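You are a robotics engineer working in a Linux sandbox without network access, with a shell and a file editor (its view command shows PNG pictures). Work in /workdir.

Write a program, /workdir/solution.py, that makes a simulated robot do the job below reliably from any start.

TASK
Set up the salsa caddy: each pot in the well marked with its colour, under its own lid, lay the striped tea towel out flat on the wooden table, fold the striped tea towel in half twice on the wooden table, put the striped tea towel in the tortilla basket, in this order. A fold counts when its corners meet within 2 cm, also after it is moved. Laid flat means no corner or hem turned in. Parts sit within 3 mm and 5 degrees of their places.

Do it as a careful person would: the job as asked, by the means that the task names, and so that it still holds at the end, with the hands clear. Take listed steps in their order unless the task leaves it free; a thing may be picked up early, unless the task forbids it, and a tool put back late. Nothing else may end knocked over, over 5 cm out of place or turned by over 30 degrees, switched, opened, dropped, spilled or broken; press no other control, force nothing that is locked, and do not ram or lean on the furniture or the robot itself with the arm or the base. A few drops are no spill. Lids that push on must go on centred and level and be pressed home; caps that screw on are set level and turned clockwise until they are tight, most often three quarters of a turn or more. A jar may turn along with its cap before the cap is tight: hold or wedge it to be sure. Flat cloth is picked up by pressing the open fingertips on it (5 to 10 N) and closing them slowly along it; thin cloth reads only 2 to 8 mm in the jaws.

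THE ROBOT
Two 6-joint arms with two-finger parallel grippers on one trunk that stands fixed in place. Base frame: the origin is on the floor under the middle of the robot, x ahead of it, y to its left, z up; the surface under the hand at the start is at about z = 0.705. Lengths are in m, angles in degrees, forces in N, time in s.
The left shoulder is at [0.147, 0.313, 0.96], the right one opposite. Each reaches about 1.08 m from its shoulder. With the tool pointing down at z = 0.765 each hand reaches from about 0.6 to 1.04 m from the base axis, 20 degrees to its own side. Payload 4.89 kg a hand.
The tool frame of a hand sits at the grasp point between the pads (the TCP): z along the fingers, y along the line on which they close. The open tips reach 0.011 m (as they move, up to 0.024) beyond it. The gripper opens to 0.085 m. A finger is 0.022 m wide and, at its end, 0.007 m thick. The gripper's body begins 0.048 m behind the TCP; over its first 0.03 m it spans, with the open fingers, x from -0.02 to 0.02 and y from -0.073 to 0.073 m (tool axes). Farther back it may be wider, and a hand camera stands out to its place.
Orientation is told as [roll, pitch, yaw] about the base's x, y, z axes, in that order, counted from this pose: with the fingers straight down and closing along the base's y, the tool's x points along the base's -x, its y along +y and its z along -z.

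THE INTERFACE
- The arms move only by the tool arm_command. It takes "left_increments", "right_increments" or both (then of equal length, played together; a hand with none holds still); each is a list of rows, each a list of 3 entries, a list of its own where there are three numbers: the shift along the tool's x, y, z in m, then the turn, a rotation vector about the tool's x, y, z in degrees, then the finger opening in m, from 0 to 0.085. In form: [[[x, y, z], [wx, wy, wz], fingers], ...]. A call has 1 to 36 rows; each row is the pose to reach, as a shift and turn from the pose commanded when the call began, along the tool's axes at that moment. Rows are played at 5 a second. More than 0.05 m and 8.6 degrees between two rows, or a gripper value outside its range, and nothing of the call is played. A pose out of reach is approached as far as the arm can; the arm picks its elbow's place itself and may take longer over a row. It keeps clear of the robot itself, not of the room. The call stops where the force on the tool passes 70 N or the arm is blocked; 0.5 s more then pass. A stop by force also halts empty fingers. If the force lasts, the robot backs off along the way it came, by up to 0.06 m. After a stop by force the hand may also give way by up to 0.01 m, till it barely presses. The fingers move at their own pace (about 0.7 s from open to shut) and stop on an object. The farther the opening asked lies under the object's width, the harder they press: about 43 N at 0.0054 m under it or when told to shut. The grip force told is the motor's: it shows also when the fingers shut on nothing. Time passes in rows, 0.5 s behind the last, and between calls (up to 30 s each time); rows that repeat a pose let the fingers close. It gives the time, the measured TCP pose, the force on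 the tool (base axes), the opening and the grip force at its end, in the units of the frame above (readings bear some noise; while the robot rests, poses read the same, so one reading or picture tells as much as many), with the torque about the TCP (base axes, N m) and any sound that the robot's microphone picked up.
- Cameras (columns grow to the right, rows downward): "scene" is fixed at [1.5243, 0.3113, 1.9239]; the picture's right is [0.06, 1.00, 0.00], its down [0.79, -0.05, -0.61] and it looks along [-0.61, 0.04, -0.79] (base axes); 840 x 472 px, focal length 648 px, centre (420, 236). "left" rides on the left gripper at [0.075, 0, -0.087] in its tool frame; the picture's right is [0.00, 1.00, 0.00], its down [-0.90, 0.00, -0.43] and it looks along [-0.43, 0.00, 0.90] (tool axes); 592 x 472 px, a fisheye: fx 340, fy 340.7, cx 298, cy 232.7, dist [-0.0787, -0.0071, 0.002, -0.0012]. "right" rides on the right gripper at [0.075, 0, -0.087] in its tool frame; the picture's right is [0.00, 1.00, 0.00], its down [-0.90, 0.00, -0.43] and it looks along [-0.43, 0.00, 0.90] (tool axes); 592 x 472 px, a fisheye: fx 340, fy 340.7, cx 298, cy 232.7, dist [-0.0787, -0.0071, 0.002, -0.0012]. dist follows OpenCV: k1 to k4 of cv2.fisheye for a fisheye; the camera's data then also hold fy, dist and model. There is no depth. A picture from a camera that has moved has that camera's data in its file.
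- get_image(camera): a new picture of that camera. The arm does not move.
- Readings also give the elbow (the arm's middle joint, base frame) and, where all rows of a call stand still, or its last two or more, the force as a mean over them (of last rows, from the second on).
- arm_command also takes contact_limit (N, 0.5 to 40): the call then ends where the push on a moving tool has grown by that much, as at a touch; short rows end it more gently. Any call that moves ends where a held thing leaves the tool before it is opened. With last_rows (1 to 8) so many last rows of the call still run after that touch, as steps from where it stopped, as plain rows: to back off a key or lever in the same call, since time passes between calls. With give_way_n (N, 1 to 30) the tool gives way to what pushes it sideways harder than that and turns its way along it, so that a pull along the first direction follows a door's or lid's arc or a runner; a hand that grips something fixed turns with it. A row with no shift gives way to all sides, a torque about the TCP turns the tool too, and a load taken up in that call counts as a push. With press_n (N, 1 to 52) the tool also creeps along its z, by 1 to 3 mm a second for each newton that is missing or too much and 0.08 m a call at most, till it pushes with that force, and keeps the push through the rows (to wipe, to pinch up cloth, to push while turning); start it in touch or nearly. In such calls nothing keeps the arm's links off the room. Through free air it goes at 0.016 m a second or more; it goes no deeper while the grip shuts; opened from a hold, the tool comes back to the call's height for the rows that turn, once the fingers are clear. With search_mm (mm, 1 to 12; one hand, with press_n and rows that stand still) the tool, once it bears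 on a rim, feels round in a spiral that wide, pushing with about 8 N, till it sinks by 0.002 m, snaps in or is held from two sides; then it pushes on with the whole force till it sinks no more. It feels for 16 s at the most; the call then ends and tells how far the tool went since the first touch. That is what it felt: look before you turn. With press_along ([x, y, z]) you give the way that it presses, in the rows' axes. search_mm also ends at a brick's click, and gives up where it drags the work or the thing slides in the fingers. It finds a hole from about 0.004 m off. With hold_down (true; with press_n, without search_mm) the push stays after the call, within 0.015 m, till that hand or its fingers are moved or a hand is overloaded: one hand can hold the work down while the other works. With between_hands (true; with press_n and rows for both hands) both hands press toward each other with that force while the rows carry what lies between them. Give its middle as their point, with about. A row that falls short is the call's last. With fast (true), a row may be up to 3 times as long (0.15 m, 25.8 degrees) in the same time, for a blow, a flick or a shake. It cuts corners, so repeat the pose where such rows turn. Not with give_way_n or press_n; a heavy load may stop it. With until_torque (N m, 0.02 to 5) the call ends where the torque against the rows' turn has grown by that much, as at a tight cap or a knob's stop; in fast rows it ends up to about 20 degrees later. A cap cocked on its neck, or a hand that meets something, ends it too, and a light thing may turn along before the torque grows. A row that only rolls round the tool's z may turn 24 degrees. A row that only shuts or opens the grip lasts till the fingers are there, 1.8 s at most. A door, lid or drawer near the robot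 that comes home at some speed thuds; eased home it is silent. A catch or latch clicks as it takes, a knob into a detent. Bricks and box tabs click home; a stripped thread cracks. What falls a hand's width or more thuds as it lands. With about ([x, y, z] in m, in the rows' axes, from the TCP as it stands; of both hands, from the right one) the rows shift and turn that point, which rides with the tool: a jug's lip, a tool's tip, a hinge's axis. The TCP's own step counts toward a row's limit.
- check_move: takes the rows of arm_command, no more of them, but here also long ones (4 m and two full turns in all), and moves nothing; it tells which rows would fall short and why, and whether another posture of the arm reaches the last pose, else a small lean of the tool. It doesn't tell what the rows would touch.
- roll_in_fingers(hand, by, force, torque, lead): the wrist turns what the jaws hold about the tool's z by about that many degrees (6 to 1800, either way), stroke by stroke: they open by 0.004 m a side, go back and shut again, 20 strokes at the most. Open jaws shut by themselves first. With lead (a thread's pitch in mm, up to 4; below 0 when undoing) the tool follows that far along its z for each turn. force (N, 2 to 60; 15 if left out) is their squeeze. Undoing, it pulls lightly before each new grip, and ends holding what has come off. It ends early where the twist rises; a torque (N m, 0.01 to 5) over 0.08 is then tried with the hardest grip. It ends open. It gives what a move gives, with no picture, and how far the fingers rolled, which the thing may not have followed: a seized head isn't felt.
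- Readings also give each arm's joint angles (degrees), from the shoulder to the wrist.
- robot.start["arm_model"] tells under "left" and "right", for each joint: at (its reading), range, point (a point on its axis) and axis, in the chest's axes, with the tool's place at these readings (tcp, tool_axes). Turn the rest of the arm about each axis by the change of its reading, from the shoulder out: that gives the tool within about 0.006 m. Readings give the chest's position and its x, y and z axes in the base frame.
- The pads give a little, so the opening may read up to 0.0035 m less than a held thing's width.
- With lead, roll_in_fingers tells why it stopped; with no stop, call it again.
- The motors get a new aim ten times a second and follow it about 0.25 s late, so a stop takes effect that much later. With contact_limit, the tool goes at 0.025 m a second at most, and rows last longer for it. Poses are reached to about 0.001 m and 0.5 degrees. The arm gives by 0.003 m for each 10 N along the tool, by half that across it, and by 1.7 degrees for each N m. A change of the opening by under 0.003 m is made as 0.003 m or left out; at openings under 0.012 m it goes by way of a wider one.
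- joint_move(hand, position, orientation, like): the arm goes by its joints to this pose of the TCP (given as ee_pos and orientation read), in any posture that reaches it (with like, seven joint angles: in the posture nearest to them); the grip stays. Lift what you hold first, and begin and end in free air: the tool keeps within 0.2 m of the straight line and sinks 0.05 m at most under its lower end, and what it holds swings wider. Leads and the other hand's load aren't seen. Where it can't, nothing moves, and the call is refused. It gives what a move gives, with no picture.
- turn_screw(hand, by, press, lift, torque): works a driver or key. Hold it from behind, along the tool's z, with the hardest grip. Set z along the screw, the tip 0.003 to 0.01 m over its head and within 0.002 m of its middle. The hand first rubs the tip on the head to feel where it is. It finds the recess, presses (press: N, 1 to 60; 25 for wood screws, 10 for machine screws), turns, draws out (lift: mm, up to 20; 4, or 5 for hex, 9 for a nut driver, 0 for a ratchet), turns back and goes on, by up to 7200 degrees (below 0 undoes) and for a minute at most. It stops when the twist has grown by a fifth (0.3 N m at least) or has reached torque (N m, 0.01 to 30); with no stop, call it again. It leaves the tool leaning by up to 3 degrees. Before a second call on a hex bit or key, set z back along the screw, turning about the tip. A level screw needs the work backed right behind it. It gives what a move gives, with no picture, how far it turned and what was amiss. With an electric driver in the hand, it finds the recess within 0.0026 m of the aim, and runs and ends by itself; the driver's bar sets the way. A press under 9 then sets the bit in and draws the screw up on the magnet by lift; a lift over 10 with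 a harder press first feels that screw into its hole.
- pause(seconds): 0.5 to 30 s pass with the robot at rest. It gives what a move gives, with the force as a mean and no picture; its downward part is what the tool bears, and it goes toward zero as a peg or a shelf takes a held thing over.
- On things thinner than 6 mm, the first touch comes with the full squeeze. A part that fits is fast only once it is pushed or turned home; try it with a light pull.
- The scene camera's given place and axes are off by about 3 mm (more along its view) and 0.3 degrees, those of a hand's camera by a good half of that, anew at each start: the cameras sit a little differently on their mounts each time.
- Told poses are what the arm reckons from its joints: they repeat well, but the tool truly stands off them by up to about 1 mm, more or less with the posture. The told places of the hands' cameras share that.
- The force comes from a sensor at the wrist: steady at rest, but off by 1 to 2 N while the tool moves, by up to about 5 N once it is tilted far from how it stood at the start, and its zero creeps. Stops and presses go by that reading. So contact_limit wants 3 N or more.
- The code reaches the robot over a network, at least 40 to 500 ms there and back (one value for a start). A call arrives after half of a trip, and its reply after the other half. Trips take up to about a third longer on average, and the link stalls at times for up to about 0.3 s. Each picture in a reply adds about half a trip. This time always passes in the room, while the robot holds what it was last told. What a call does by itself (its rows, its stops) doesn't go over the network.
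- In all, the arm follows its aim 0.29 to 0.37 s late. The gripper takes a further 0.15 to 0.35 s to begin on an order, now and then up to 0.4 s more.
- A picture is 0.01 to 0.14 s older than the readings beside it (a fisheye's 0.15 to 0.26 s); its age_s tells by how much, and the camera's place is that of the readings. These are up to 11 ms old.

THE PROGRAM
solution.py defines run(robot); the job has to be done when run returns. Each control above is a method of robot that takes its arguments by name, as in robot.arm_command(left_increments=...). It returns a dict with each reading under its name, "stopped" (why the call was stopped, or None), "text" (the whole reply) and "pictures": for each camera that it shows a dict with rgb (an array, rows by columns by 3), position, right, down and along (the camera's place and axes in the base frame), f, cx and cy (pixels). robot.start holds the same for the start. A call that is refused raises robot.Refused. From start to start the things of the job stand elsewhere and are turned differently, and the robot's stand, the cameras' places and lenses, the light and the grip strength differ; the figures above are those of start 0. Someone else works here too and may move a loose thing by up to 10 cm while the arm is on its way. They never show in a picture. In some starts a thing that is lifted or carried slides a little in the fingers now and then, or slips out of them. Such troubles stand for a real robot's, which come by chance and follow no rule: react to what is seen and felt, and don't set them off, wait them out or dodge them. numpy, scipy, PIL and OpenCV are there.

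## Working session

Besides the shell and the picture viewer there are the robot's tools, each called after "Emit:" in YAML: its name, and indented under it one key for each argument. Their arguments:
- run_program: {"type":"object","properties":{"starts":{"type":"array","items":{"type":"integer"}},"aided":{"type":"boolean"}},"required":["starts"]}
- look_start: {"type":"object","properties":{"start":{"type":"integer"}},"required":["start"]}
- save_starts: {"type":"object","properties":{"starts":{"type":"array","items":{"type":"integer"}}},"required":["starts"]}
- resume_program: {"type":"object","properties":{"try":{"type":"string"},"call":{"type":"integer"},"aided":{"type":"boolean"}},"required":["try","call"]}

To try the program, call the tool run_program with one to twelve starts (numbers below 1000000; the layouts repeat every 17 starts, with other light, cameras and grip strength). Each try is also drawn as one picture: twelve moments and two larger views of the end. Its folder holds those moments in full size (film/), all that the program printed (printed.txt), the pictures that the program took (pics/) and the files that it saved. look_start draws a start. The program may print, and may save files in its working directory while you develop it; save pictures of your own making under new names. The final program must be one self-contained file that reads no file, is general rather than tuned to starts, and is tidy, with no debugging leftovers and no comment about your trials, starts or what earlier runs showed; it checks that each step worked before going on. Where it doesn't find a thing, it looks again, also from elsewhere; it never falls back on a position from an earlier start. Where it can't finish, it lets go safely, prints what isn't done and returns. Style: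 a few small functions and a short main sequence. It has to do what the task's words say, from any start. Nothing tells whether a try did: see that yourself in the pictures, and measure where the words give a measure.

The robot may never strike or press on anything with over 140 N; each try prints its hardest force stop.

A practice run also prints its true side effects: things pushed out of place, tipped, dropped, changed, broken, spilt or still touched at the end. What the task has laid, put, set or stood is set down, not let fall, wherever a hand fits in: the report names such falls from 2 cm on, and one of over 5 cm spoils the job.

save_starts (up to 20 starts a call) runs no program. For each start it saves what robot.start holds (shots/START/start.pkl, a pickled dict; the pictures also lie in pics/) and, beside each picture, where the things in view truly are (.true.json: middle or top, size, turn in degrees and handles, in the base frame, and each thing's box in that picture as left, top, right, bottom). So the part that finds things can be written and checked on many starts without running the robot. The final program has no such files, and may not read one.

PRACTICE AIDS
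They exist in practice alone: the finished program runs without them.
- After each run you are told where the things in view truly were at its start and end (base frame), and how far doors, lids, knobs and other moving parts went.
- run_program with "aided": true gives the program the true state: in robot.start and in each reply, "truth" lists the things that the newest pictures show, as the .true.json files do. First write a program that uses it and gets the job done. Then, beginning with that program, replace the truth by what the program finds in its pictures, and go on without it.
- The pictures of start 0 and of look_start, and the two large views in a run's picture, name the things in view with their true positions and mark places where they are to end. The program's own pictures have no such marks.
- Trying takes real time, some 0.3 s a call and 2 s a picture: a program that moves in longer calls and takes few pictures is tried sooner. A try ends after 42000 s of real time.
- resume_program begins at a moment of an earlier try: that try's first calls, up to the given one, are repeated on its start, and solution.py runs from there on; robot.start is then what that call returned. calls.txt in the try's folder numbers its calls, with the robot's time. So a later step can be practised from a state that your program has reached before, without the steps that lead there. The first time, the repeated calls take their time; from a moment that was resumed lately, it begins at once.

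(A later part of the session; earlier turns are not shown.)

View /workdir/viz/b.png

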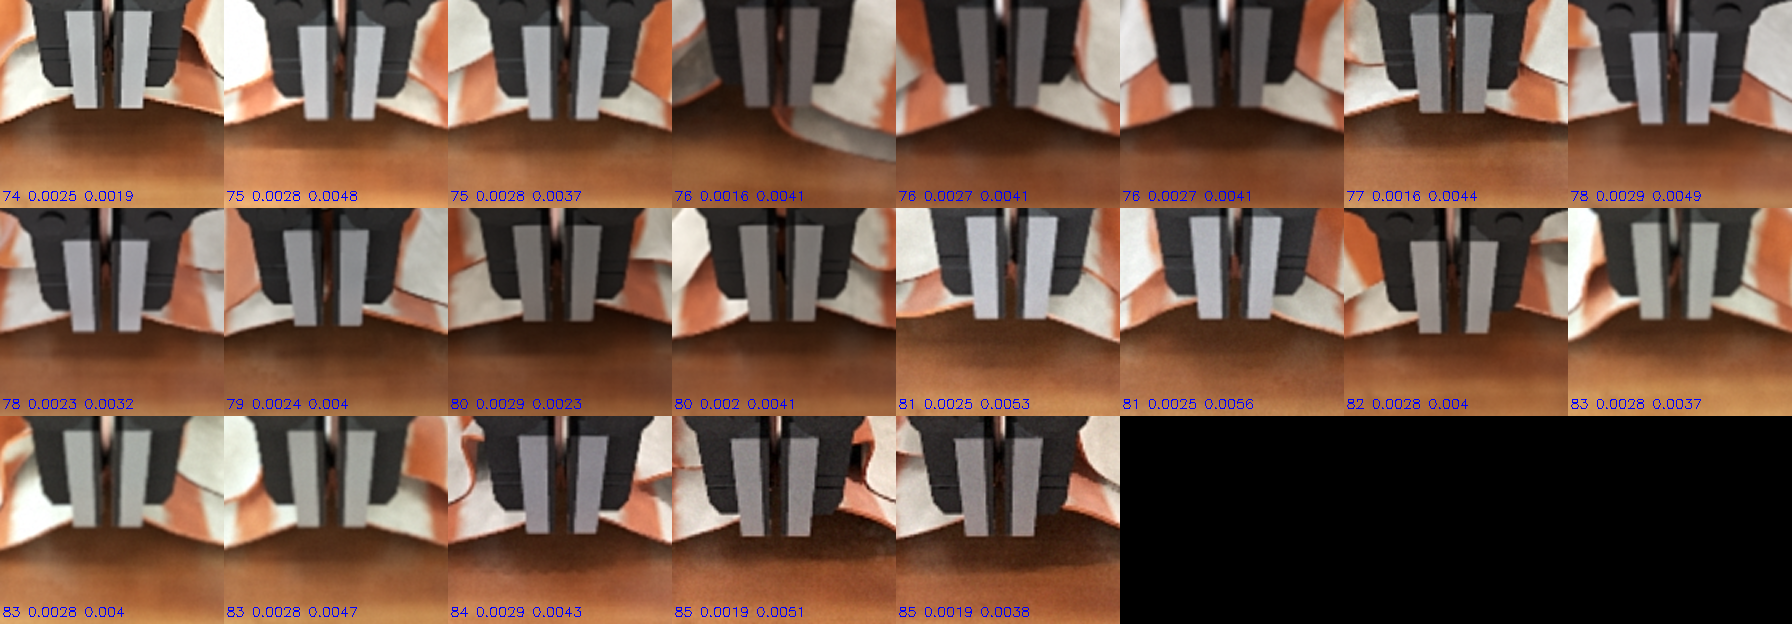

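```bash
cd /workdir && ls && wc -l src/*.py && cat src/10_geom.py src/20_arms.py
```

```text
build.py
dev
m.py
mock.py
montage.py
pics
runs
seq.py
shots
solution.py
src
start0
t1.py
t10.py
t11.py
t12.py
t13.py
t14.py
t15.py
t16.py
t17.py
t18.py
t19.py
t2.py
t20.py
t21.py
t22.py
t23.py
t24.py
t25.py
t26.py
t27.py
t28.py
t29.py
t3.py
t30.py
t31.py
t32.py
t33.py
t34.py
t35.py
t36.py
t37.py
t38.py
t39.py
t4.py
t40.py
t5.py
t6.py
t7.py
t8.py
t9.py
tr.py
v.py
viz
x.sh
z.py
zr.py
zs.py
zz.py
  165 src/10_geom.py
  105 src/20_arms.py
  133 src/30_ware.py
  157 src/40_salsa.py
  234 src/50_see_towel.py
  389 src/60_towel.py
   18 src/70_main.py
 1201 total
"""Set up the salsa caddy, then spread, fold and stow the striped tea towel."""
from collections import Counter, namedtuple
from copy import copy
from itertools import permutations, product

import cv2
import numpy as np
from scipy import ndimage
from scipy.optimize import least_squares
from scipy.spatial.transform import Rotation

SIDE = {'left': 1, 'right': -1}
UP = np.array([0.0, 0.0, 1.0])
WOOD = np.array([1.32, 1.0, 0.745])


class GiveUp(Exception):
    """A step cannot be finished."""


# ---------------------------------------------------------------- geometry

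def unit(v):
    return np.asarray(v, float) / (np.linalg.norm(v) + 1e-12)


def heading(v):
    return float(np.degrees(np.arctan2(v[1], v[0])))


def ray(angle):
    return np.array([np.cos(np.radians(angle)), np.sin(np.radians(angle))])


def wrap(angle, period=360.0, middle=0.0):
    return (angle - middle + period / 2) % period - period / 2 + middle


def at(xy, z):
    return np.array([xy[0], xy[1], z], float)


def turn(rotation_vector):
    return Rotation.from_rotvec(rotation_vector, degrees=True).as_matrix()


def chain(second, first):
    """One turn after another, all as rotation vectors."""
    return Rotation.from_matrix(turn(second) @ turn(first)).as_rotvec(degrees=True)


def lean_between(a, b):
    """The shortest turn from one direction to another, as a rotation vector."""
    return unit(np.cross(a, b)) * np.degrees(np.arctan2(np.linalg.norm(np.cross(a, b)), np.dot(a, b)))


def tool(yaw=0.0, roll=0.0, pitch=0.0):
    """Tool axes for an orientation as the robot tells it."""
    return Rotation.from_euler('xyz', [roll, pitch, yaw], degrees=True).as_matrix() @ np.diag([-1.0, 1.0, -1.0])


def project(picture, points):
    """Pixels (column, row) of points of the base frame."""
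    axes = np.array([picture['right'], picture['down'], picture['along']], float)
    local = (np.asarray(points, float) - picture['position']) @ axes.T
    across = np.hypot(local[..., 0], local[..., 1]) + 1e-9
    angle = np.minimum(np.arctan2(across, local[..., 2]), 1.35)
    if picture.get('model') == 'fisheye':
        radius = angle * np.polyval([*picture['dist'][::-1], 1.0], angle ** 2)
    else:
        radius = np.tan(angle)
    return np.stack([picture['cx'] + picture['f'] * radius * local[..., 0] / across,
                     picture['cy'] + picture.get('fy', picture['f']) * radius * local[..., 1] / across], -1)


def onto_level(picture, points, z):
    """Where the lines of sight through some points meet the level z."""
    eye = np.array(picture['position'], float)
    return eye[:2] + (points[..., :2] - eye[:2]) * ((z - eye[2]) / (points[..., 2:] - eye[2]))


def unhidden(picture, pixels):
    """Which pixels show the room rather than the camera's rim or the open fingers."""
    u, v = pixels[..., 0], pixels[..., 1]
    rows, columns = picture['rgb'].shape[:2]
    inside = (u > 1) & (v > 1) & (u < columns - 2) & (v < rows - 2)
    if picture.get('model') != 'fisheye':
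        return inside
    u, v = np.abs(u - picture['cx']), v - picture['cy']
    return inside & (np.hypot(u, v) < 292) & ((v < 34) | ((u < 88) & (v < 170)) | (v < 34 + 0.9 * (u - 160)) & (v < 95))


def colour_gains(picture):
    """The gains for red, green and blue that give the wood in a picture its usual hue."""
    r, g, b = picture['rgb'].reshape(-1, 3).T + 1.0
    wood = (r > np.maximum(110, 1.25 * b)) & (g < 250)
    if np.sum(wood & (r < 250)) < 2000:
        return np.ones(3)
    return WOOD / [np.median((r / g)[wood & (r < 250)]), 1, np.median((b / g)[wood])]


def balanced(picture, gains):
    """The picture without its colour cast; overexposed red is restored from green and blue as it would be on wood."""
    r, g, b = np.moveaxis(picture['rgb'] * gains, -1, 0)
    restored = np.minimum(g + np.clip(1.25 * (g - b), 0, 0.32 * g), 255)
    return dict(picture, rgb=np.float32(np.dstack([np.maximum(r, restored * (picture['rgb'][..., 0] > 250)), g, b]).clip(0, 255)))


def sample(picture, points):
    """Colours that a picture shows at a sheet of points, and where it shows any."""
    pixels = project(picture, points).astype(np.float32)
    colours = cv2.remap(picture['rgb'], pixels[..., 0], pixels[..., 1], cv2.INTER_LINEAR)
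    return colours.astype(np.float32) + 1, unhidden(picture, pixels)


class Grid:
    """A level raster: rows run along x, columns along y."""

    def __init__(self, x, y, cell):
        self.cell, self.origin = cell, np.array([x[0], y[0]])
        self.xy = np.stack(np.meshgrid(np.arange(*x, cell), np.arange(*y, cell), indexing='ij'), -1)

    @classmethod
    def around(cls, xy, half, cell):
        return cls((xy[0] - half, xy[0] + half), (xy[1] - half, xy[1] + half), cell)

    def points(self, z):
        return np.dstack([self.xy, np.full(self.xy.shape[:2], z)])

    def read(self, image, xy):
        index = (np.asarray(xy) - self.origin) / self.cell
        return ndimage.map_coordinates(image.astype(np.float32), np.moveaxis(np.atleast_2d(index), -1, 0), order=1)

    def blur(self, image, sigma):
        return ndimage.gaussian_filter(image.astype(np.float32), sigma / self.cell)

    def depth(self, mask):
        """The distance to the mask's border, negative outside it."""
        inside, outside = (cv2.distanceTransform(np.pad(m, 1, constant_values=edge).astype(np.uint8), cv2.DIST_L2, 5)
                           for m, edge in ((mask, False), (~mask, True)))
        return (np.where(inside > 0, inside - 0.5, 0.5 - outside))[1:-1, 1:-1] * self.cell

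    def border(self, mask):
        """Points along the mask's outer borders."""
        contours, _ = cv2.findContours(mask.astype(np.uint8), cv2.RETR_EXTERNAL, cv2.CHAIN_APPROX_NONE)
        return self.origin + np.vstack([c[:, 0, ::-1] for c in contours] + [np.zeros((0, 2))]) * self.cell

    def morph(self, mask, operation, diameter):
        size = int(round(diameter / self.cell)) | 1
        kernel = cv2.getStructuringElement(cv2.MORPH_ELLIPSE, (size, size))
        padded = np.pad(mask.astype(np.uint8), size)
        return cv2.morphologyEx(padded, operation, kernel)[size:-size, size:-size] > 0


def parts(mask):
    labels, count = ndimage.label(mask)
    return [labels == k for k in range(1, count + 1)]


def biggest(mask, weight=None):
    """The connected part of a mask that has the most weight."""
    labels, count = ndimage.label(mask)
    if not count:
        return mask
    return labels == 1 + np.argmax(ndimage.sum(mask if weight is None else weight, labels, range(1, count + 1)))


# ---------------------------------------------------------------- the arms

OPEN = 0.085
To = namedtuple('To', 'position yaw opening lean', defaults=(None, None, None, None))
To.__doc__ = """A waypoint. What is None stays as it is; without a lean the hand leans just enough to reach."""


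def lean_to_reach(hand, position):
    """The least outward lean (a rotation vector) that brings a position within the arm's reach."""
    outward = position[:2] - (0.06, 0.42 * SIDE[hand])
    radius = np.sqrt(max(outward @ outward - 0.134 ** 2, 0))
    for angle in range(0, 61):
        cos, sin = ray(angle)
        if np.hypot(radius - 0.242 * sin - 0.1 * cos, position[2] + 0.242 * cos - 0.1 * sin - 0.96) < 0.8:
            break
    return angle * at(ray(heading(outward) - 90), 0)


class Arms:
    """Plays waypoints on one arm or both and keeps the latest readings."""

    def __init__(self, robot):
        self.robot, self.now = robot, dict(robot.start)
        self.aim = {hand: self.measured(hand, min(self.opening(hand), OPEN)) for hand in SIDE}
        self.gains = {hand: colour_gains(robot.start['pictures'][hand]) for hand in SIDE}

    def position(self, hand):
        return np.array(self.now[hand + '_ee_pos'], float)

    def force(self, hand):
        return np.array(self.now[hand + '_ft_force'], float)

    def moment(self, hand):
        return np.array(self.now[hand + '_moment'], float)

    def opening(self, hand):
        return self.now[hand + '_opening']

    def axes(self, hand):
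        roll, pitch, yaw = self.now[hand + '_orientation']
        return tool(yaw, roll, pitch)

    def measured(self, hand, opening):
        """The pose that the arm must be aiming at, from where it stands and how hard it pushes."""
        axes = self.axes(hand)
        lean = lean_between(-UP, axes[:, 2])
        push = max(0.0, -self.force(hand) @ axes[:, 2])
        position = self.position(hand) + axes[:, 2] * 0.0003 * push * (push > 2.5)
        return To(position, heading(turn(-lean) @ -axes[:, 0]), opening, lean)

    def rows(self, ways, step):
        """The same number of poses for each hand, so that the hands pass their waypoints together."""
        rows, last = {hand: [] for hand in ways}, {hand: self.aim[hand] for hand in ways}
        for index in range(max(map(len, ways.values()))):
            goals, count = {}, 1
            for hand, way in ways.items():
                goal, old = way[index] if index < len(way) else To(), last[hand]
                if goal.position is not None and goal.lean is None:
                    goal = goal._replace(lean=lean_to_reach(hand, np.asarray(goal.position)))
                goals[hand] = goal = To(*(o if g is None else np.asarray(g, float) for o, g in zip(old, goal)))
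                angle = np.hypot(goal.yaw - old.yaw, np.linalg.norm(goal.lean - old.lean))
                count = max(count, int(np.ceil(max(np.linalg.norm(goal.position - old.position) / step, angle / 8))))
            for hand, goal in goals.items():
                rows[hand] += [To(*(o + (g - o) * k / count for o, g in zip(last[hand], goal)))
                               for k in range(1, count + 1)]
            last = goals
        return rows

    def increments(self, hand, poses):
        start = self.aim[hand]
        back = (turn(start.lean) @ tool(start.yaw)).T
        return [[(back @ (pose.position - start.position)).tolist(),
                 Rotation.from_matrix(back @ turn(pose.lean) @ tool(pose.yaw)).as_rotvec(degrees=True).tolist(),
                 float(np.clip(pose.opening, 0, OPEN))] for pose in poses]

    def move(self, ways, step=0.045, **options):
        """Play {hand: waypoints}; tells why the move stopped early, if it did."""
        rows = self.rows(ways, step)
        for first in range(0, max(map(len, rows.values())), 36):
            part = {hand: poses[first:first + 36] for hand, poses in rows.items()}
            reply = self.robot.arm_command(**{hand + '_increments': self.increments(hand, poses)
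                                              for hand, poses in part.items()}, **options)
            self.now.update(reply)
            stopped = reply['stopped']
            for hand, poses in part.items():
                found = self.measured(hand, poses[-1].opening)
                astray = np.linalg.norm(found.position - poses[-1].position)
                self.aim[hand] = found if astray > 0.0025 or reply['stopped'] or 'press_n' in options else poses[-1]
                if astray > 0.02 and not options:
                    stopped = stopped or 'fell short'
            if stopped:
                return stopped
        return None

    def toward(self, hand, position):
        """The waypoint that shifts the hand without turning it."""
        return To(position, lean=self.aim[hand].lean)

    def above(self, hand, rise):
        return self.toward(hand, self.aim[hand].position + rise * UP)

    def picture(self, hand):
        return balanced(self.robot.get_image(camera=hand)['pictures'][hand], self.gains[hand])
```

```bash
cd /workdir && cat src/60_towel.py
```

```text
# ---------------------------------------------------------------- handling the towel

PINCH, TOUCH = 0.04, TABLE + 0.026          # the opening for a pinch; the TCP's height with the fingertips on the table
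OTHER = {'left': 'right', 'right': 'left'}
Fold = namedtuple('Fold', 'before opening lean rest tilt leave')
Fold.__doc__ = """The towel's size before; the far hand's opening and its lean away from the near one; how far from the
table's edge the hands set the fold down, and how tilted; where they then go, ahead and up."""
FOLDS = (Fold(np.array([WIDE, LONG]), opening=PINCH, lean=0, rest=0.245, tilt=0, leave=(0.035, 0.008)),
         Fold(np.array([LONG / 2, WIDE]), opening=0.048, lean=12, rest=0.21, tilt=12, leave=(0.008, 0.048)))
PACKET = np.array([WIDE / 2, LONG / 2])


class Towel:
    """Works on the towel in the room between the table's edge, the caddy and the basket."""

    def __init__(self, arms, caddy):
        wells = np.array(list(caddy.wells.values()))
        self.arms, self.holding, self.basket = arms, set(), None
        self.edge, self.y = wells[:, 0].mean() - 0.14, wells[:, 1].min() - 0.33

    # looking

    def aside(self, hand):
        return To(at((self.edge + 0.12, self.y + 0.42 * SIDE[hand]), 1.08), 0, OPEN)

    def view(self, xy, z=TABLE + 0.455, yaw=0):
        self.arms.move({'left': [To(at(xy, z), yaw, OPEN)], 'right': [self.aside('right')]})
        return self.arms.picture('left')

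    def room(self):
        return Grid((self.edge, self.edge + 0.36), (self.y - 0.275, self.y + 0.275), 0.002)

    def look(self):
        """The towel on the table; it is fetched there if it lies in the basket."""
        for shift in ((0, 0), (0, 0), (0.05, 0.1), (0.05, -0.1)):
            cloth = Cloth(self.view(np.add((self.edge + 0.175, self.y), shift)), self.room())
            if cloth.area > 0.008:
                return cloth
            self.fetch(self.look_in_basket())
        raise GiveUp('the towel is not to be seen')

    def look_in_basket(self):
        middle = self.basket.middle
        return Cloth(self.view(middle + (0.01, 0), TABLE + 0.3), Grid.around(middle, 0.2, 0.002), TABLE + 0.01)

    def look_closely(self):
        """The whole of the folded towel."""
        cloth = self.look()
        return Cloth(self.view(cloth.box().middle + (0.02, 0), TABLE + 0.3), self.room()).whole()

    def find_edge(self):
        for shift in (0, -0.08, 0.08):
            edge = find_table_edge(self.view((self.edge + 0.175 + shift, self.y)))
            if edge:
                return edge + 0.004
        raise GiveUp("the table's edge is not to be seen")

    def find_basket(self):
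        for shift in ((0, 0), (-0.05, 0.15), (-0.05, -0.15)):
            near = np.add((self.edge + 0.46, self.y + 0.07), shift)
            basket = find_basket(self.view(near - (0.04, 0), TABLE + 0.345), near)
            if basket:
                return basket._replace(middle=basket.middle + 0.006)
        raise GiveUp('the tortilla basket is not to be seen')

    def make_room(self):
        """Square the basket up, and ease it back a little if the towel would not fit before it."""
        self.edge, self.basket, arms = self.find_edge(), self.find_basket(), self.arms
        for _ in range(2):
            basket = self.basket
            if corners_of(basket)[:, 0].min() > self.edge + WIDE + 0.05 and abs(basket.angle) < 4:
                break
            wall = (BASKET[1] + 0.006) / 2
            grasp = at(basket.middle + wall * ray(basket.angle + 90), TABLE + 0.04)
            goal = at(basket.middle + (np.clip(self.edge + 0.495 - basket.middle[0], 0, 0.035), wall), grasp[2])
            arms.move({'left': [To(grasp + 0.1 * UP, basket.angle, 0.055), To(grasp + 0.035 * UP)]})
            if not arms.move({'left': [To(grasp)]}, step=0.005, contact_limit=5):
                arms.move({'left': [To(opening=0.002)]})
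                if 0.003 < arms.opening('left') < 0.02:
                    arms.move({'left': [To(goal, 0)]}, step=0.008)
                arms.move({'left': [To(opening=0.04)]})
            arms.move({'left': [arms.above('left', 0.08)]})
            self.basket = self.find_basket()

    # taking hold, carrying and letting go

    def holds(self, hand):
        return self.arms.opening(hand) > 0.0004

    def carry(self, ways, step=0.035):
        if self.arms.move(ways, step) or not all(map(self.holds, self.holding)):
            raise Lost

    def hover(self, spots):
        """Bring the hands to just above {hand: waypoint}; those that come from afar come from higher up."""
        afar = any(np.linalg.norm(self.arms.position(hand)[:2] - spot.position[:2]) > 0.05 for hand, spot in spots.items())
        self.carry({hand: [spot._replace(position=at(spot.position, TOUCH + rise), opening=spot.opening or PINCH)
                           for rise in (0.13, 0.04)[not afar:]] for hand, spot in spots.items()}, 0.045)

    def gather(self, spots, draw=0.0, force=6):
        """Shut the jaws on cloth at {hand: waypoint}; meanwhile the hands may draw inward, so that the inner fingers stay put."""
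        arms = self.arms
        self.hover(spots)
        arms.move({hand: [arms.above(hand, -0.048)] for hand in spots}, step=0.005, contact_limit=4)
        if max(arms.position(hand)[2] for hand in spots) < TOUCH + 0.022:
            arms.move({hand: [To(), To()] for hand in spots}, press_n=force)
            arms.move({hand: [aim._replace(position=aim.position - share * draw * SIDE[hand] * at(ray(aim.yaw + 90), 0),
                                           opening=aim.opening + share * (0.012 - aim.opening)) for share in (1 / 3, 2 / 3, 1)]
                       for hand, aim in arms.aim.items() if hand in spots}, step=0.004, press_n=force)
            arms.move({hand: [arms.above(hand, 0.003)._replace(opening=0)] for hand in spots})

    def pinch(self, spots, draw=0.0, force=6):
        """Gather cloth and lift it a little; tells whether each of the hands holds some."""
        arms = self.arms
        self.gather(spots, draw, force)
        arms.move({hand: [arms.above(hand, 0.03)] for hand in spots}, step=0.015)
        self.holding |= {hand for hand in spots if self.holds(hand) and arms.aim[hand].opening == 0}
        return self.holding >= set(spots)

    def abreast(self, span, *way, opening=None):
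        """Waypoints (distance from the table's edge, height) for both hands, side by side."""
        return {hand: [To(at((max(self.edge + x, 0.31), self.y + span / 2 * side), TOUCH + rise), 0, opening) for x, rise in way]
                for hand, side in SIDE.items()}

    def stretch(self, height, most):
        """Hold the towel up between the hands and part them till it is taut; gives the span."""
        def span():
            return np.linalg.norm(self.arms.position('left') - self.arms.position('right'))
        self.carry(self.abreast(np.clip(span() - 0.015, 0.17, most), (0.18, height)))
        self.arms.move(self.abreast(most, (0.18, height)), step=0.005, contact_limit=3)
        if not all(map(self.holds, SIDE)):
            raise Lost
        print('   SPAN', r3(span() - 0.004))
        return span() - 0.004

    def spread(self, span, way, x):
        """Draw the stretched towel down onto the table. The pinched ends land moving inward, so that no tip
        gets under them, and the opening fingers stroke them out again."""
        self.carry(self.abreast(span, *way, (x, 0.025)), 0.03)
        self.carry(self.abreast(span - 0.04, (x + np.copysign(0.02, way[-1][0] - x), 0.002)), 0.008)
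        self.arms.move({hand: [To()] + out for hand, out in self.abreast(span + PINCH + 0.012, (x, 0.002), opening=PINCH).items()},
                       step=0.006, press_n=3)
        self.rise()

    def rise(self):
        self.arms.move({hand: [self.arms.above(hand, 0.09)] for hand in self.holding})
        self.holding = set()

    def let_go(self, hands):
        arms = self.arms
        for hand in hands:
            arms.move({hand: [To(opening=PINCH), arms.above(hand, max(0.9 - arms.position(hand)[2], 0)), self.aside(hand)]})
        self.holding -= set(hands)

    def put_down(self):
        """Lay whatever is still held down in the middle of the room and let go."""
        arms = self.arms
        self.holding = set(filter(self.holds, self.holding))
        self.let_go(sorted(set(SIDE) - self.holding))
        if self.holding:
            way = ((0.1, 1.0), (0.17, TOUCH + 0.015)) if len(self.holding) == 2 else ((-0.08, 1.15), (0.17, TOUCH + 0.015))
            arms.move({hand: [To(at((self.edge + 0.16, self.y + y * SIDE[hand]), z), 0) for y, z in way] for hand in self.holding})
            arms.move({hand: [To(opening=PINCH)] for hand in self.holding})
            self.rise()

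    def fetch(self, cloth):
        """Bring the towel from the basket back onto the table."""
        if cloth.area > 0.004:
            if self.pinch({'left': To(cloth.pinch_spot(self.basket.middle, [90], 0.008)[0], 0)}):
                self.arms.move({'left': [To(at(self.basket.middle, TABLE + 0.42))]})
            self.put_down()

    # laying it out flat

    def take_tip(self, cloth, tip, hand, attempt):
        """Pinch along the stripes or across them: a slanting pinch would crease the corner into a dog-ear."""
        angles = wrap(cloth.stripes(tip.point + 0.03 * tip.inward) + np.array([0, 90]), 180, heading(tip.inward))
        yaws = sorted(wrap(angles + 90 * SIDE[hand]), key=abs)
        yaws = [wrap(yaws[0], 180) if abs(yaws[0]) > 130 else yaws[0]] + [yaw for yaw in yaws[1:] if abs(yaw) < 110]
        xy, angle = cloth.pinch_spot(tip.point + 0.033 * tip.inward, np.add(yaws, 90), 0.004 + 0.003 * attempt)
        return self.pinch({hand: To(xy, angle - 90)}, force=6 + attempt)

    def take_tail(self, holder):
        """Let the towel hang from one hand, trail its lowest corner over the table and take that with the other hand.
        Where it hangs short, it is trailed once more and lower."""
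        hand, side, arms = OTHER[holder], SIDE[holder], self.arms
        start, path = np.array([self.edge + 0.08, self.y - 0.13 * side]), np.array([0.17, 0.35 * side])
        for way in (((0.3, 0.36), (0.75, 0.34), (1, 0.22)), ((0.1, 0.22), (0.45, 0.16), (0.8, 0.14), (0.95, 0.08))):
            self.carry({holder: [arms.above(holder, 0.15), To(at(start, TOUCH + 0.53), 0), To(), To()], hand: [self.aside(hand)]}, 0.045)
            self.carry({holder: [To(at(start + share * path, TOUCH + rise)) for share, rise in way]}, 0.03)
            for attempt in range(3):
                self.carry({hand: [To(at(start + (0.1, 0.03 * side), TABLE + 0.32), 0, OPEN)]}, 0.045)
                cloth = Cloth(arms.picture(hand), self.room())
                tip = cloth.area > 0.003 and min(cloth.tips(), key=lambda tip: unit(path) @ tip.point + 0.01 * np.clip(tip.flaw, 1, 3))
                print('   TAIL', tip and r3([np.linalg.norm(tip.point - arms.position(holder)[:2]), tip.flaw], 2))
                if not tip or np.linalg.norm(tip.point - arms.position(holder)[:2]) < 0.2:
                    break
                if self.take_tip(cloth, tip, hand, attempt):
                    return
            self.carry({hand: [self.aside(hand)]}, 0.045)
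        raise Lost

    def open_up(self, cloth, attempt):
        """Stretch the towel between opposite corners and lay it down, which brings a long hem to the top.
        A short span shows that the first hand has missed its corner, so that hand takes the new tail."""
        tips = sorted(cloth.tips(), key=lambda tip: np.clip(tip.flaw, 1, 2) + 3 * tip.bulk)
        tip = tips[attempt // 2 % len(tips)]
        holder = 'right' if tip.point[1] < cloth.points[:, 1].mean() else 'left'
        self.arms.move({OTHER[holder]: [self.aside(OTHER[holder])]})
        if not self.take_tip(cloth, tip, holder, attempt % 2):
            raise Lost
        self.take_tail(holder)
        span = self.stretch(0.31, 0.45)
        if span < 0.39:
            self.let_go([holder])
            self.take_tail(OTHER[holder])
            span = self.stretch(0.31, 0.45)
        self.spread(span, [(0.4, 0.3)], 0.07)

    def lay_by_hem(self, hem):
        """Lift the towel by the ends of a long hem and draw it onto the table again, the same face up."""
        if not self.pinch({hand: To(getattr(hem, hand), heading(hem.left - hem.right) - 90) for hand in SIDE}, draw=0.017):
            raise Lost
        high = WIDE + 0.032
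        span = self.stretch(high, LONG - 0.06)
        if hem.side > 0:
            self.spread(span, [(-0.04, high), (-0.04, high - 0.14)], WIDE - 0.006)
        else:
            self.spread(span, [(WIDE + 0.142, high)], 0.048)

    def stroke_out(self, cloth, corner):
        """Push a turned-in corner outward with the closed fingertips."""
        outward = unit(np.sign(corner - cloth.box().middle)) @ [ray(cloth.box().angle), ray(cloth.box().angle + 90)]
        hand = 'left' if outward[1] > 0 else 'right'
        start, yaw = corner - 0.07 * outward, wrap(heading(outward) - 90, 180)
        self.carry({hand: [To(at(start, TOUCH + rise), yaw, 0) for rise in (0.13, 0.005)], OTHER[hand]: [self.aside(OTHER[hand])]})
        self.arms.move({hand: [To(at(corner, TOUCH + 0.003))]}, step=0.005, contact_limit=5)
        self.arms.move({hand: [self.arms.above(hand, 0.09)]})

    def flatten(self):
        """Lay the towel by a long hem till it is flat; open it up where no such hem shows or that does not help."""
        passes, failures = 0, 0
        for _ in range(40):
            cloth = self.look()
            whole = cloth.whole()
            print('LOOK', r3([whole.area / LONG / WIDE, whole.unevenness()], 2), r3([c.flaw for c in whole.corners()], 1), r3(whole.box().size))
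            if whole.unevenness() < 1:
                return whole
            ears, hems = whole.dog_ears(), cloth.long_hems()
            try:
                if ears and passes in (3, 6):
                    print('DO stroke', len(ears))
                    for corner in ears:
                        self.stroke_out(whole, corner)
                    passes += 1
                elif hems and passes < 8 and failures < 2:
                    hem = hems[(failures + (passes == 5)) % len(hems)]
                    print('DO hem', hem.side)
                    self.lay_by_hem(hem)
                    passes += 1
                else:
                    print('DO open')
                    passes = 0
                    self.open_up(cloth, failures)
                failures = 0
            except Lost:
                print('LOST')
                failures += 1
                self.put_down()
        raise GiveUp('the towel does not lie flat')

    # folding and stowing

    def bare_hem(self, cloth):
        """A pinch takes only the upper of two hems. So draw the upper one back from the middle and smooth it out again;
        gives the places on the lower one and on the first fold at which to lift the towel."""
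        arms, (hem, spine), white = self.arms, cloth.halving_line((0, 0.014)), cloth.white_side()
        way, yaw = unit(spine - hem), heading(spine - hem)

        def middle_of_hem(inset):
            picture = arms.picture('right')
            return find_step(picture, find_step(picture, hem, way, 0.02) + inset * way, white, 0.004) - inset * way

        self.hover({'right': To(hem + 0.02 * way, yaw, 0.032),
                    'left': To(spine, yaw, FOLDS[1].opening, FOLDS[1].lean * at(ray(yaw + 90), 0))})
        spine, hem = find_step(arms.picture('left'), spine - 0.01 * way, white, 0.005) + 0.01 * way, middle_of_hem(0.016)
        self.gather({'right': To(hem + 0.02 * way, yaw, 0.032)}, force=5)
        print('TOP', arms.opening('right'), r3(hem, 4), r3(spine, 4))
        if not self.holds('right'):
            raise Lost
        arms.move({'right': [arms.above('right', 0.008), To(at(hem + 0.046 * way, TOUCH + 0.012))]}, step=0.005)
        hem = middle_of_hem(0.007)
        print('BOTTOM', r3(hem, 4))
        arms.move({'right': [To(at(hem + 0.048 * way, TOUCH + rise)) for rise in (0.012, 0.005)]}, step=0.005)
        arms.move({'right': [To(), To()]}, press_n=5)
        arms.move({'right': [To(opening=opening) for opening in (0.01, 0.023, 0.036, 0.036)]}, press_n=5)
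        arms.move({'right': [arms.above('right', 0.035)]})
        return hem, spine

    def fold(self, line, fold):
        """Lift the towel by both ends of its middle line, so that the halves hang together. Turn it square to the
        table's edge and draw it over that onto the table again, the fold ahead."""
        arms, (near, far) = self.arms, line
        middle, start, half = (near + far) / 2, heading(far - near), np.linalg.norm(far - near) / 2

        def hands(*poses):
            return {hand: [To(at(xy + side * half * ray(angle), TOUCH + rise), angle, None,
                              chain([0, tilt, 0], max(side, 0) * fold.lean * at(ray(angle + 90), 0)))
                           for xy, rise, angle, tilt in poses] for hand, side in SIDE.items()}

        openings = {'right': PINCH, 'left': fold.opening}
        for shift in (0, 0.003, 0.006):
            spots = hands((middle + shift * ray(start), 0, start, 0))
            held = self.pinch({hand: spots[hand][0]._replace(opening=openings[hand]) for hand in SIDE if hand not in self.holding})
            print('GRIP', 1 + (fold is FOLDS[1]), arms.opening('right'), arms.opening('left'))
            if held:
                break
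        else:
            raise Lost
        y = self.y if fold is FOLDS[0] else np.clip(self.basket.middle[1], self.y - 0.1, self.y + 0.1)
        high, back, rest = fold.before[1] / 2 + 0.035, np.array([max(self.edge - 0.05, 0.3), self.y]), self.edge + fold.rest
        self.carry(hands(*[(middle + (back - middle) * share, high, start + (90 - start) * share, 0) for share in np.linspace(0, 1, 5)],
                         (back, 0.07, 90, 0)), 0.025)
        self.carry(hands(((self.edge + 0.03, self.y), 0.03, 90, 0), ((rest - 0.025, y), 0.025, 90, fold.tilt), ((rest, y), 0.008, 90, fold.tilt)), 0.02)
        arms.move({hand: [To(opening=0.02)] for hand in SIDE})
        arms.move(hands(((rest + fold.leave[0], y), fold.leave[1], 90, fold.tilt)), step=0.012)
        self.rise()

    def stow(self, cloth):
        """Take the last fold by its faces, lift it over the basket's rim and draw the rest of the towel in behind it."""
        arms, box, basket = self.arms, cloth.box(), self.basket
        spine, way = cloth.halving_line()[1], ray(box.angle)
        self.carry({'left': [To(at(spine, TOUCH + rise), box.angle + 90, 0.05) for rise in (0.1, 0.03)]})
        arms.move({'left': [To(at(spine, TOUCH + 0.008))]}, step=0.005, contact_limit=6)
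        arms.move({'left': [To(at(spine - 0.016 * share * way, TOUCH + 0.008), opening=0.05 * (1 - share)) for share in (0.25, 0.5, 0.75, 1)]})
        if not self.holds('left'):
            self.let_go(['left'])
            return False
        self.holding, ahead = {'left'}, ray(basket.angle)

        def over(distance, rise, lean):
            position = at(basket.middle + distance * ahead, TOUCH + rise)
            return To(position, basket.angle + 90, None, max(lean, np.linalg.norm(lean_to_reach('left', position))) * at(ray(basket.angle - 90), 0))
        self.carry({'left': [over(-0.16, 0.085, 0), over(-0.07, 0.09, 0), over(0.005, 0.05, 15)]}, 0.02)
        self.carry({'left': [over(0.035, 0.03, 25), over(0.048, 0.022, 27)]}, 0.015)
        arms.move({'left': [To(opening=0.02)]})
        self.rise()
        return True

    def fold_and_check(self, cloth, fold, after):
        """Make a fold, again if the pinch failed, and check the shape that it leaves."""
        for _ in range(3):
            try:
                self.fold(cloth.halving_line((0.016, 0.016)) if fold is FOLDS[0] else self.bare_hem(cloth), fold)
            except Lost:
                print('LOST IN FOLD')
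                self.put_down()
            cloth = self.look_closely()
            print('FOLDED', 1 + (fold is FOLDS[1]), r3(cloth.box().size), r3(cloth.area / cloth.box().size.prod(), 2))
            if cloth.measures(after):
                return cloth
            if not cloth.measures(fold.before):
                break
        raise Lost

    def put_away(self):
        """Fold the flat towel twice and stow it; begin again from the flat towel whenever that goes wrong."""
        for _ in range(6):
            try:
                cloth = self.fold_and_check(self.flatten(), FOLDS[0], FOLDS[1].before)
                cloth = self.fold_and_check(cloth, FOLDS[1], PACKET)
                for _ in range(3):
                    self.basket = self.find_basket()
                    if self.stow(cloth):
                        break
                    cloth = self.look_closely()
                    if not cloth.measures(PACKET):
                        raise Lost
                cloth = self.look_in_basket().whole()
                print('FOLDED', 3, r3(cloth.box().size), r3(cloth.area / cloth.box().size.prod(), 2), r3(cloth.box().middle - self.basket.middle))
                if cloth.measures(PACKET) and np.linalg.norm(cloth.box().middle - self.basket.middle) < 0.035:
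                    return
                self.fetch(cloth)
            except Lost:
                print('LOST FOLD')
                self.put_down()
        raise GiveUp('the towel is not folded and in the basket')
```

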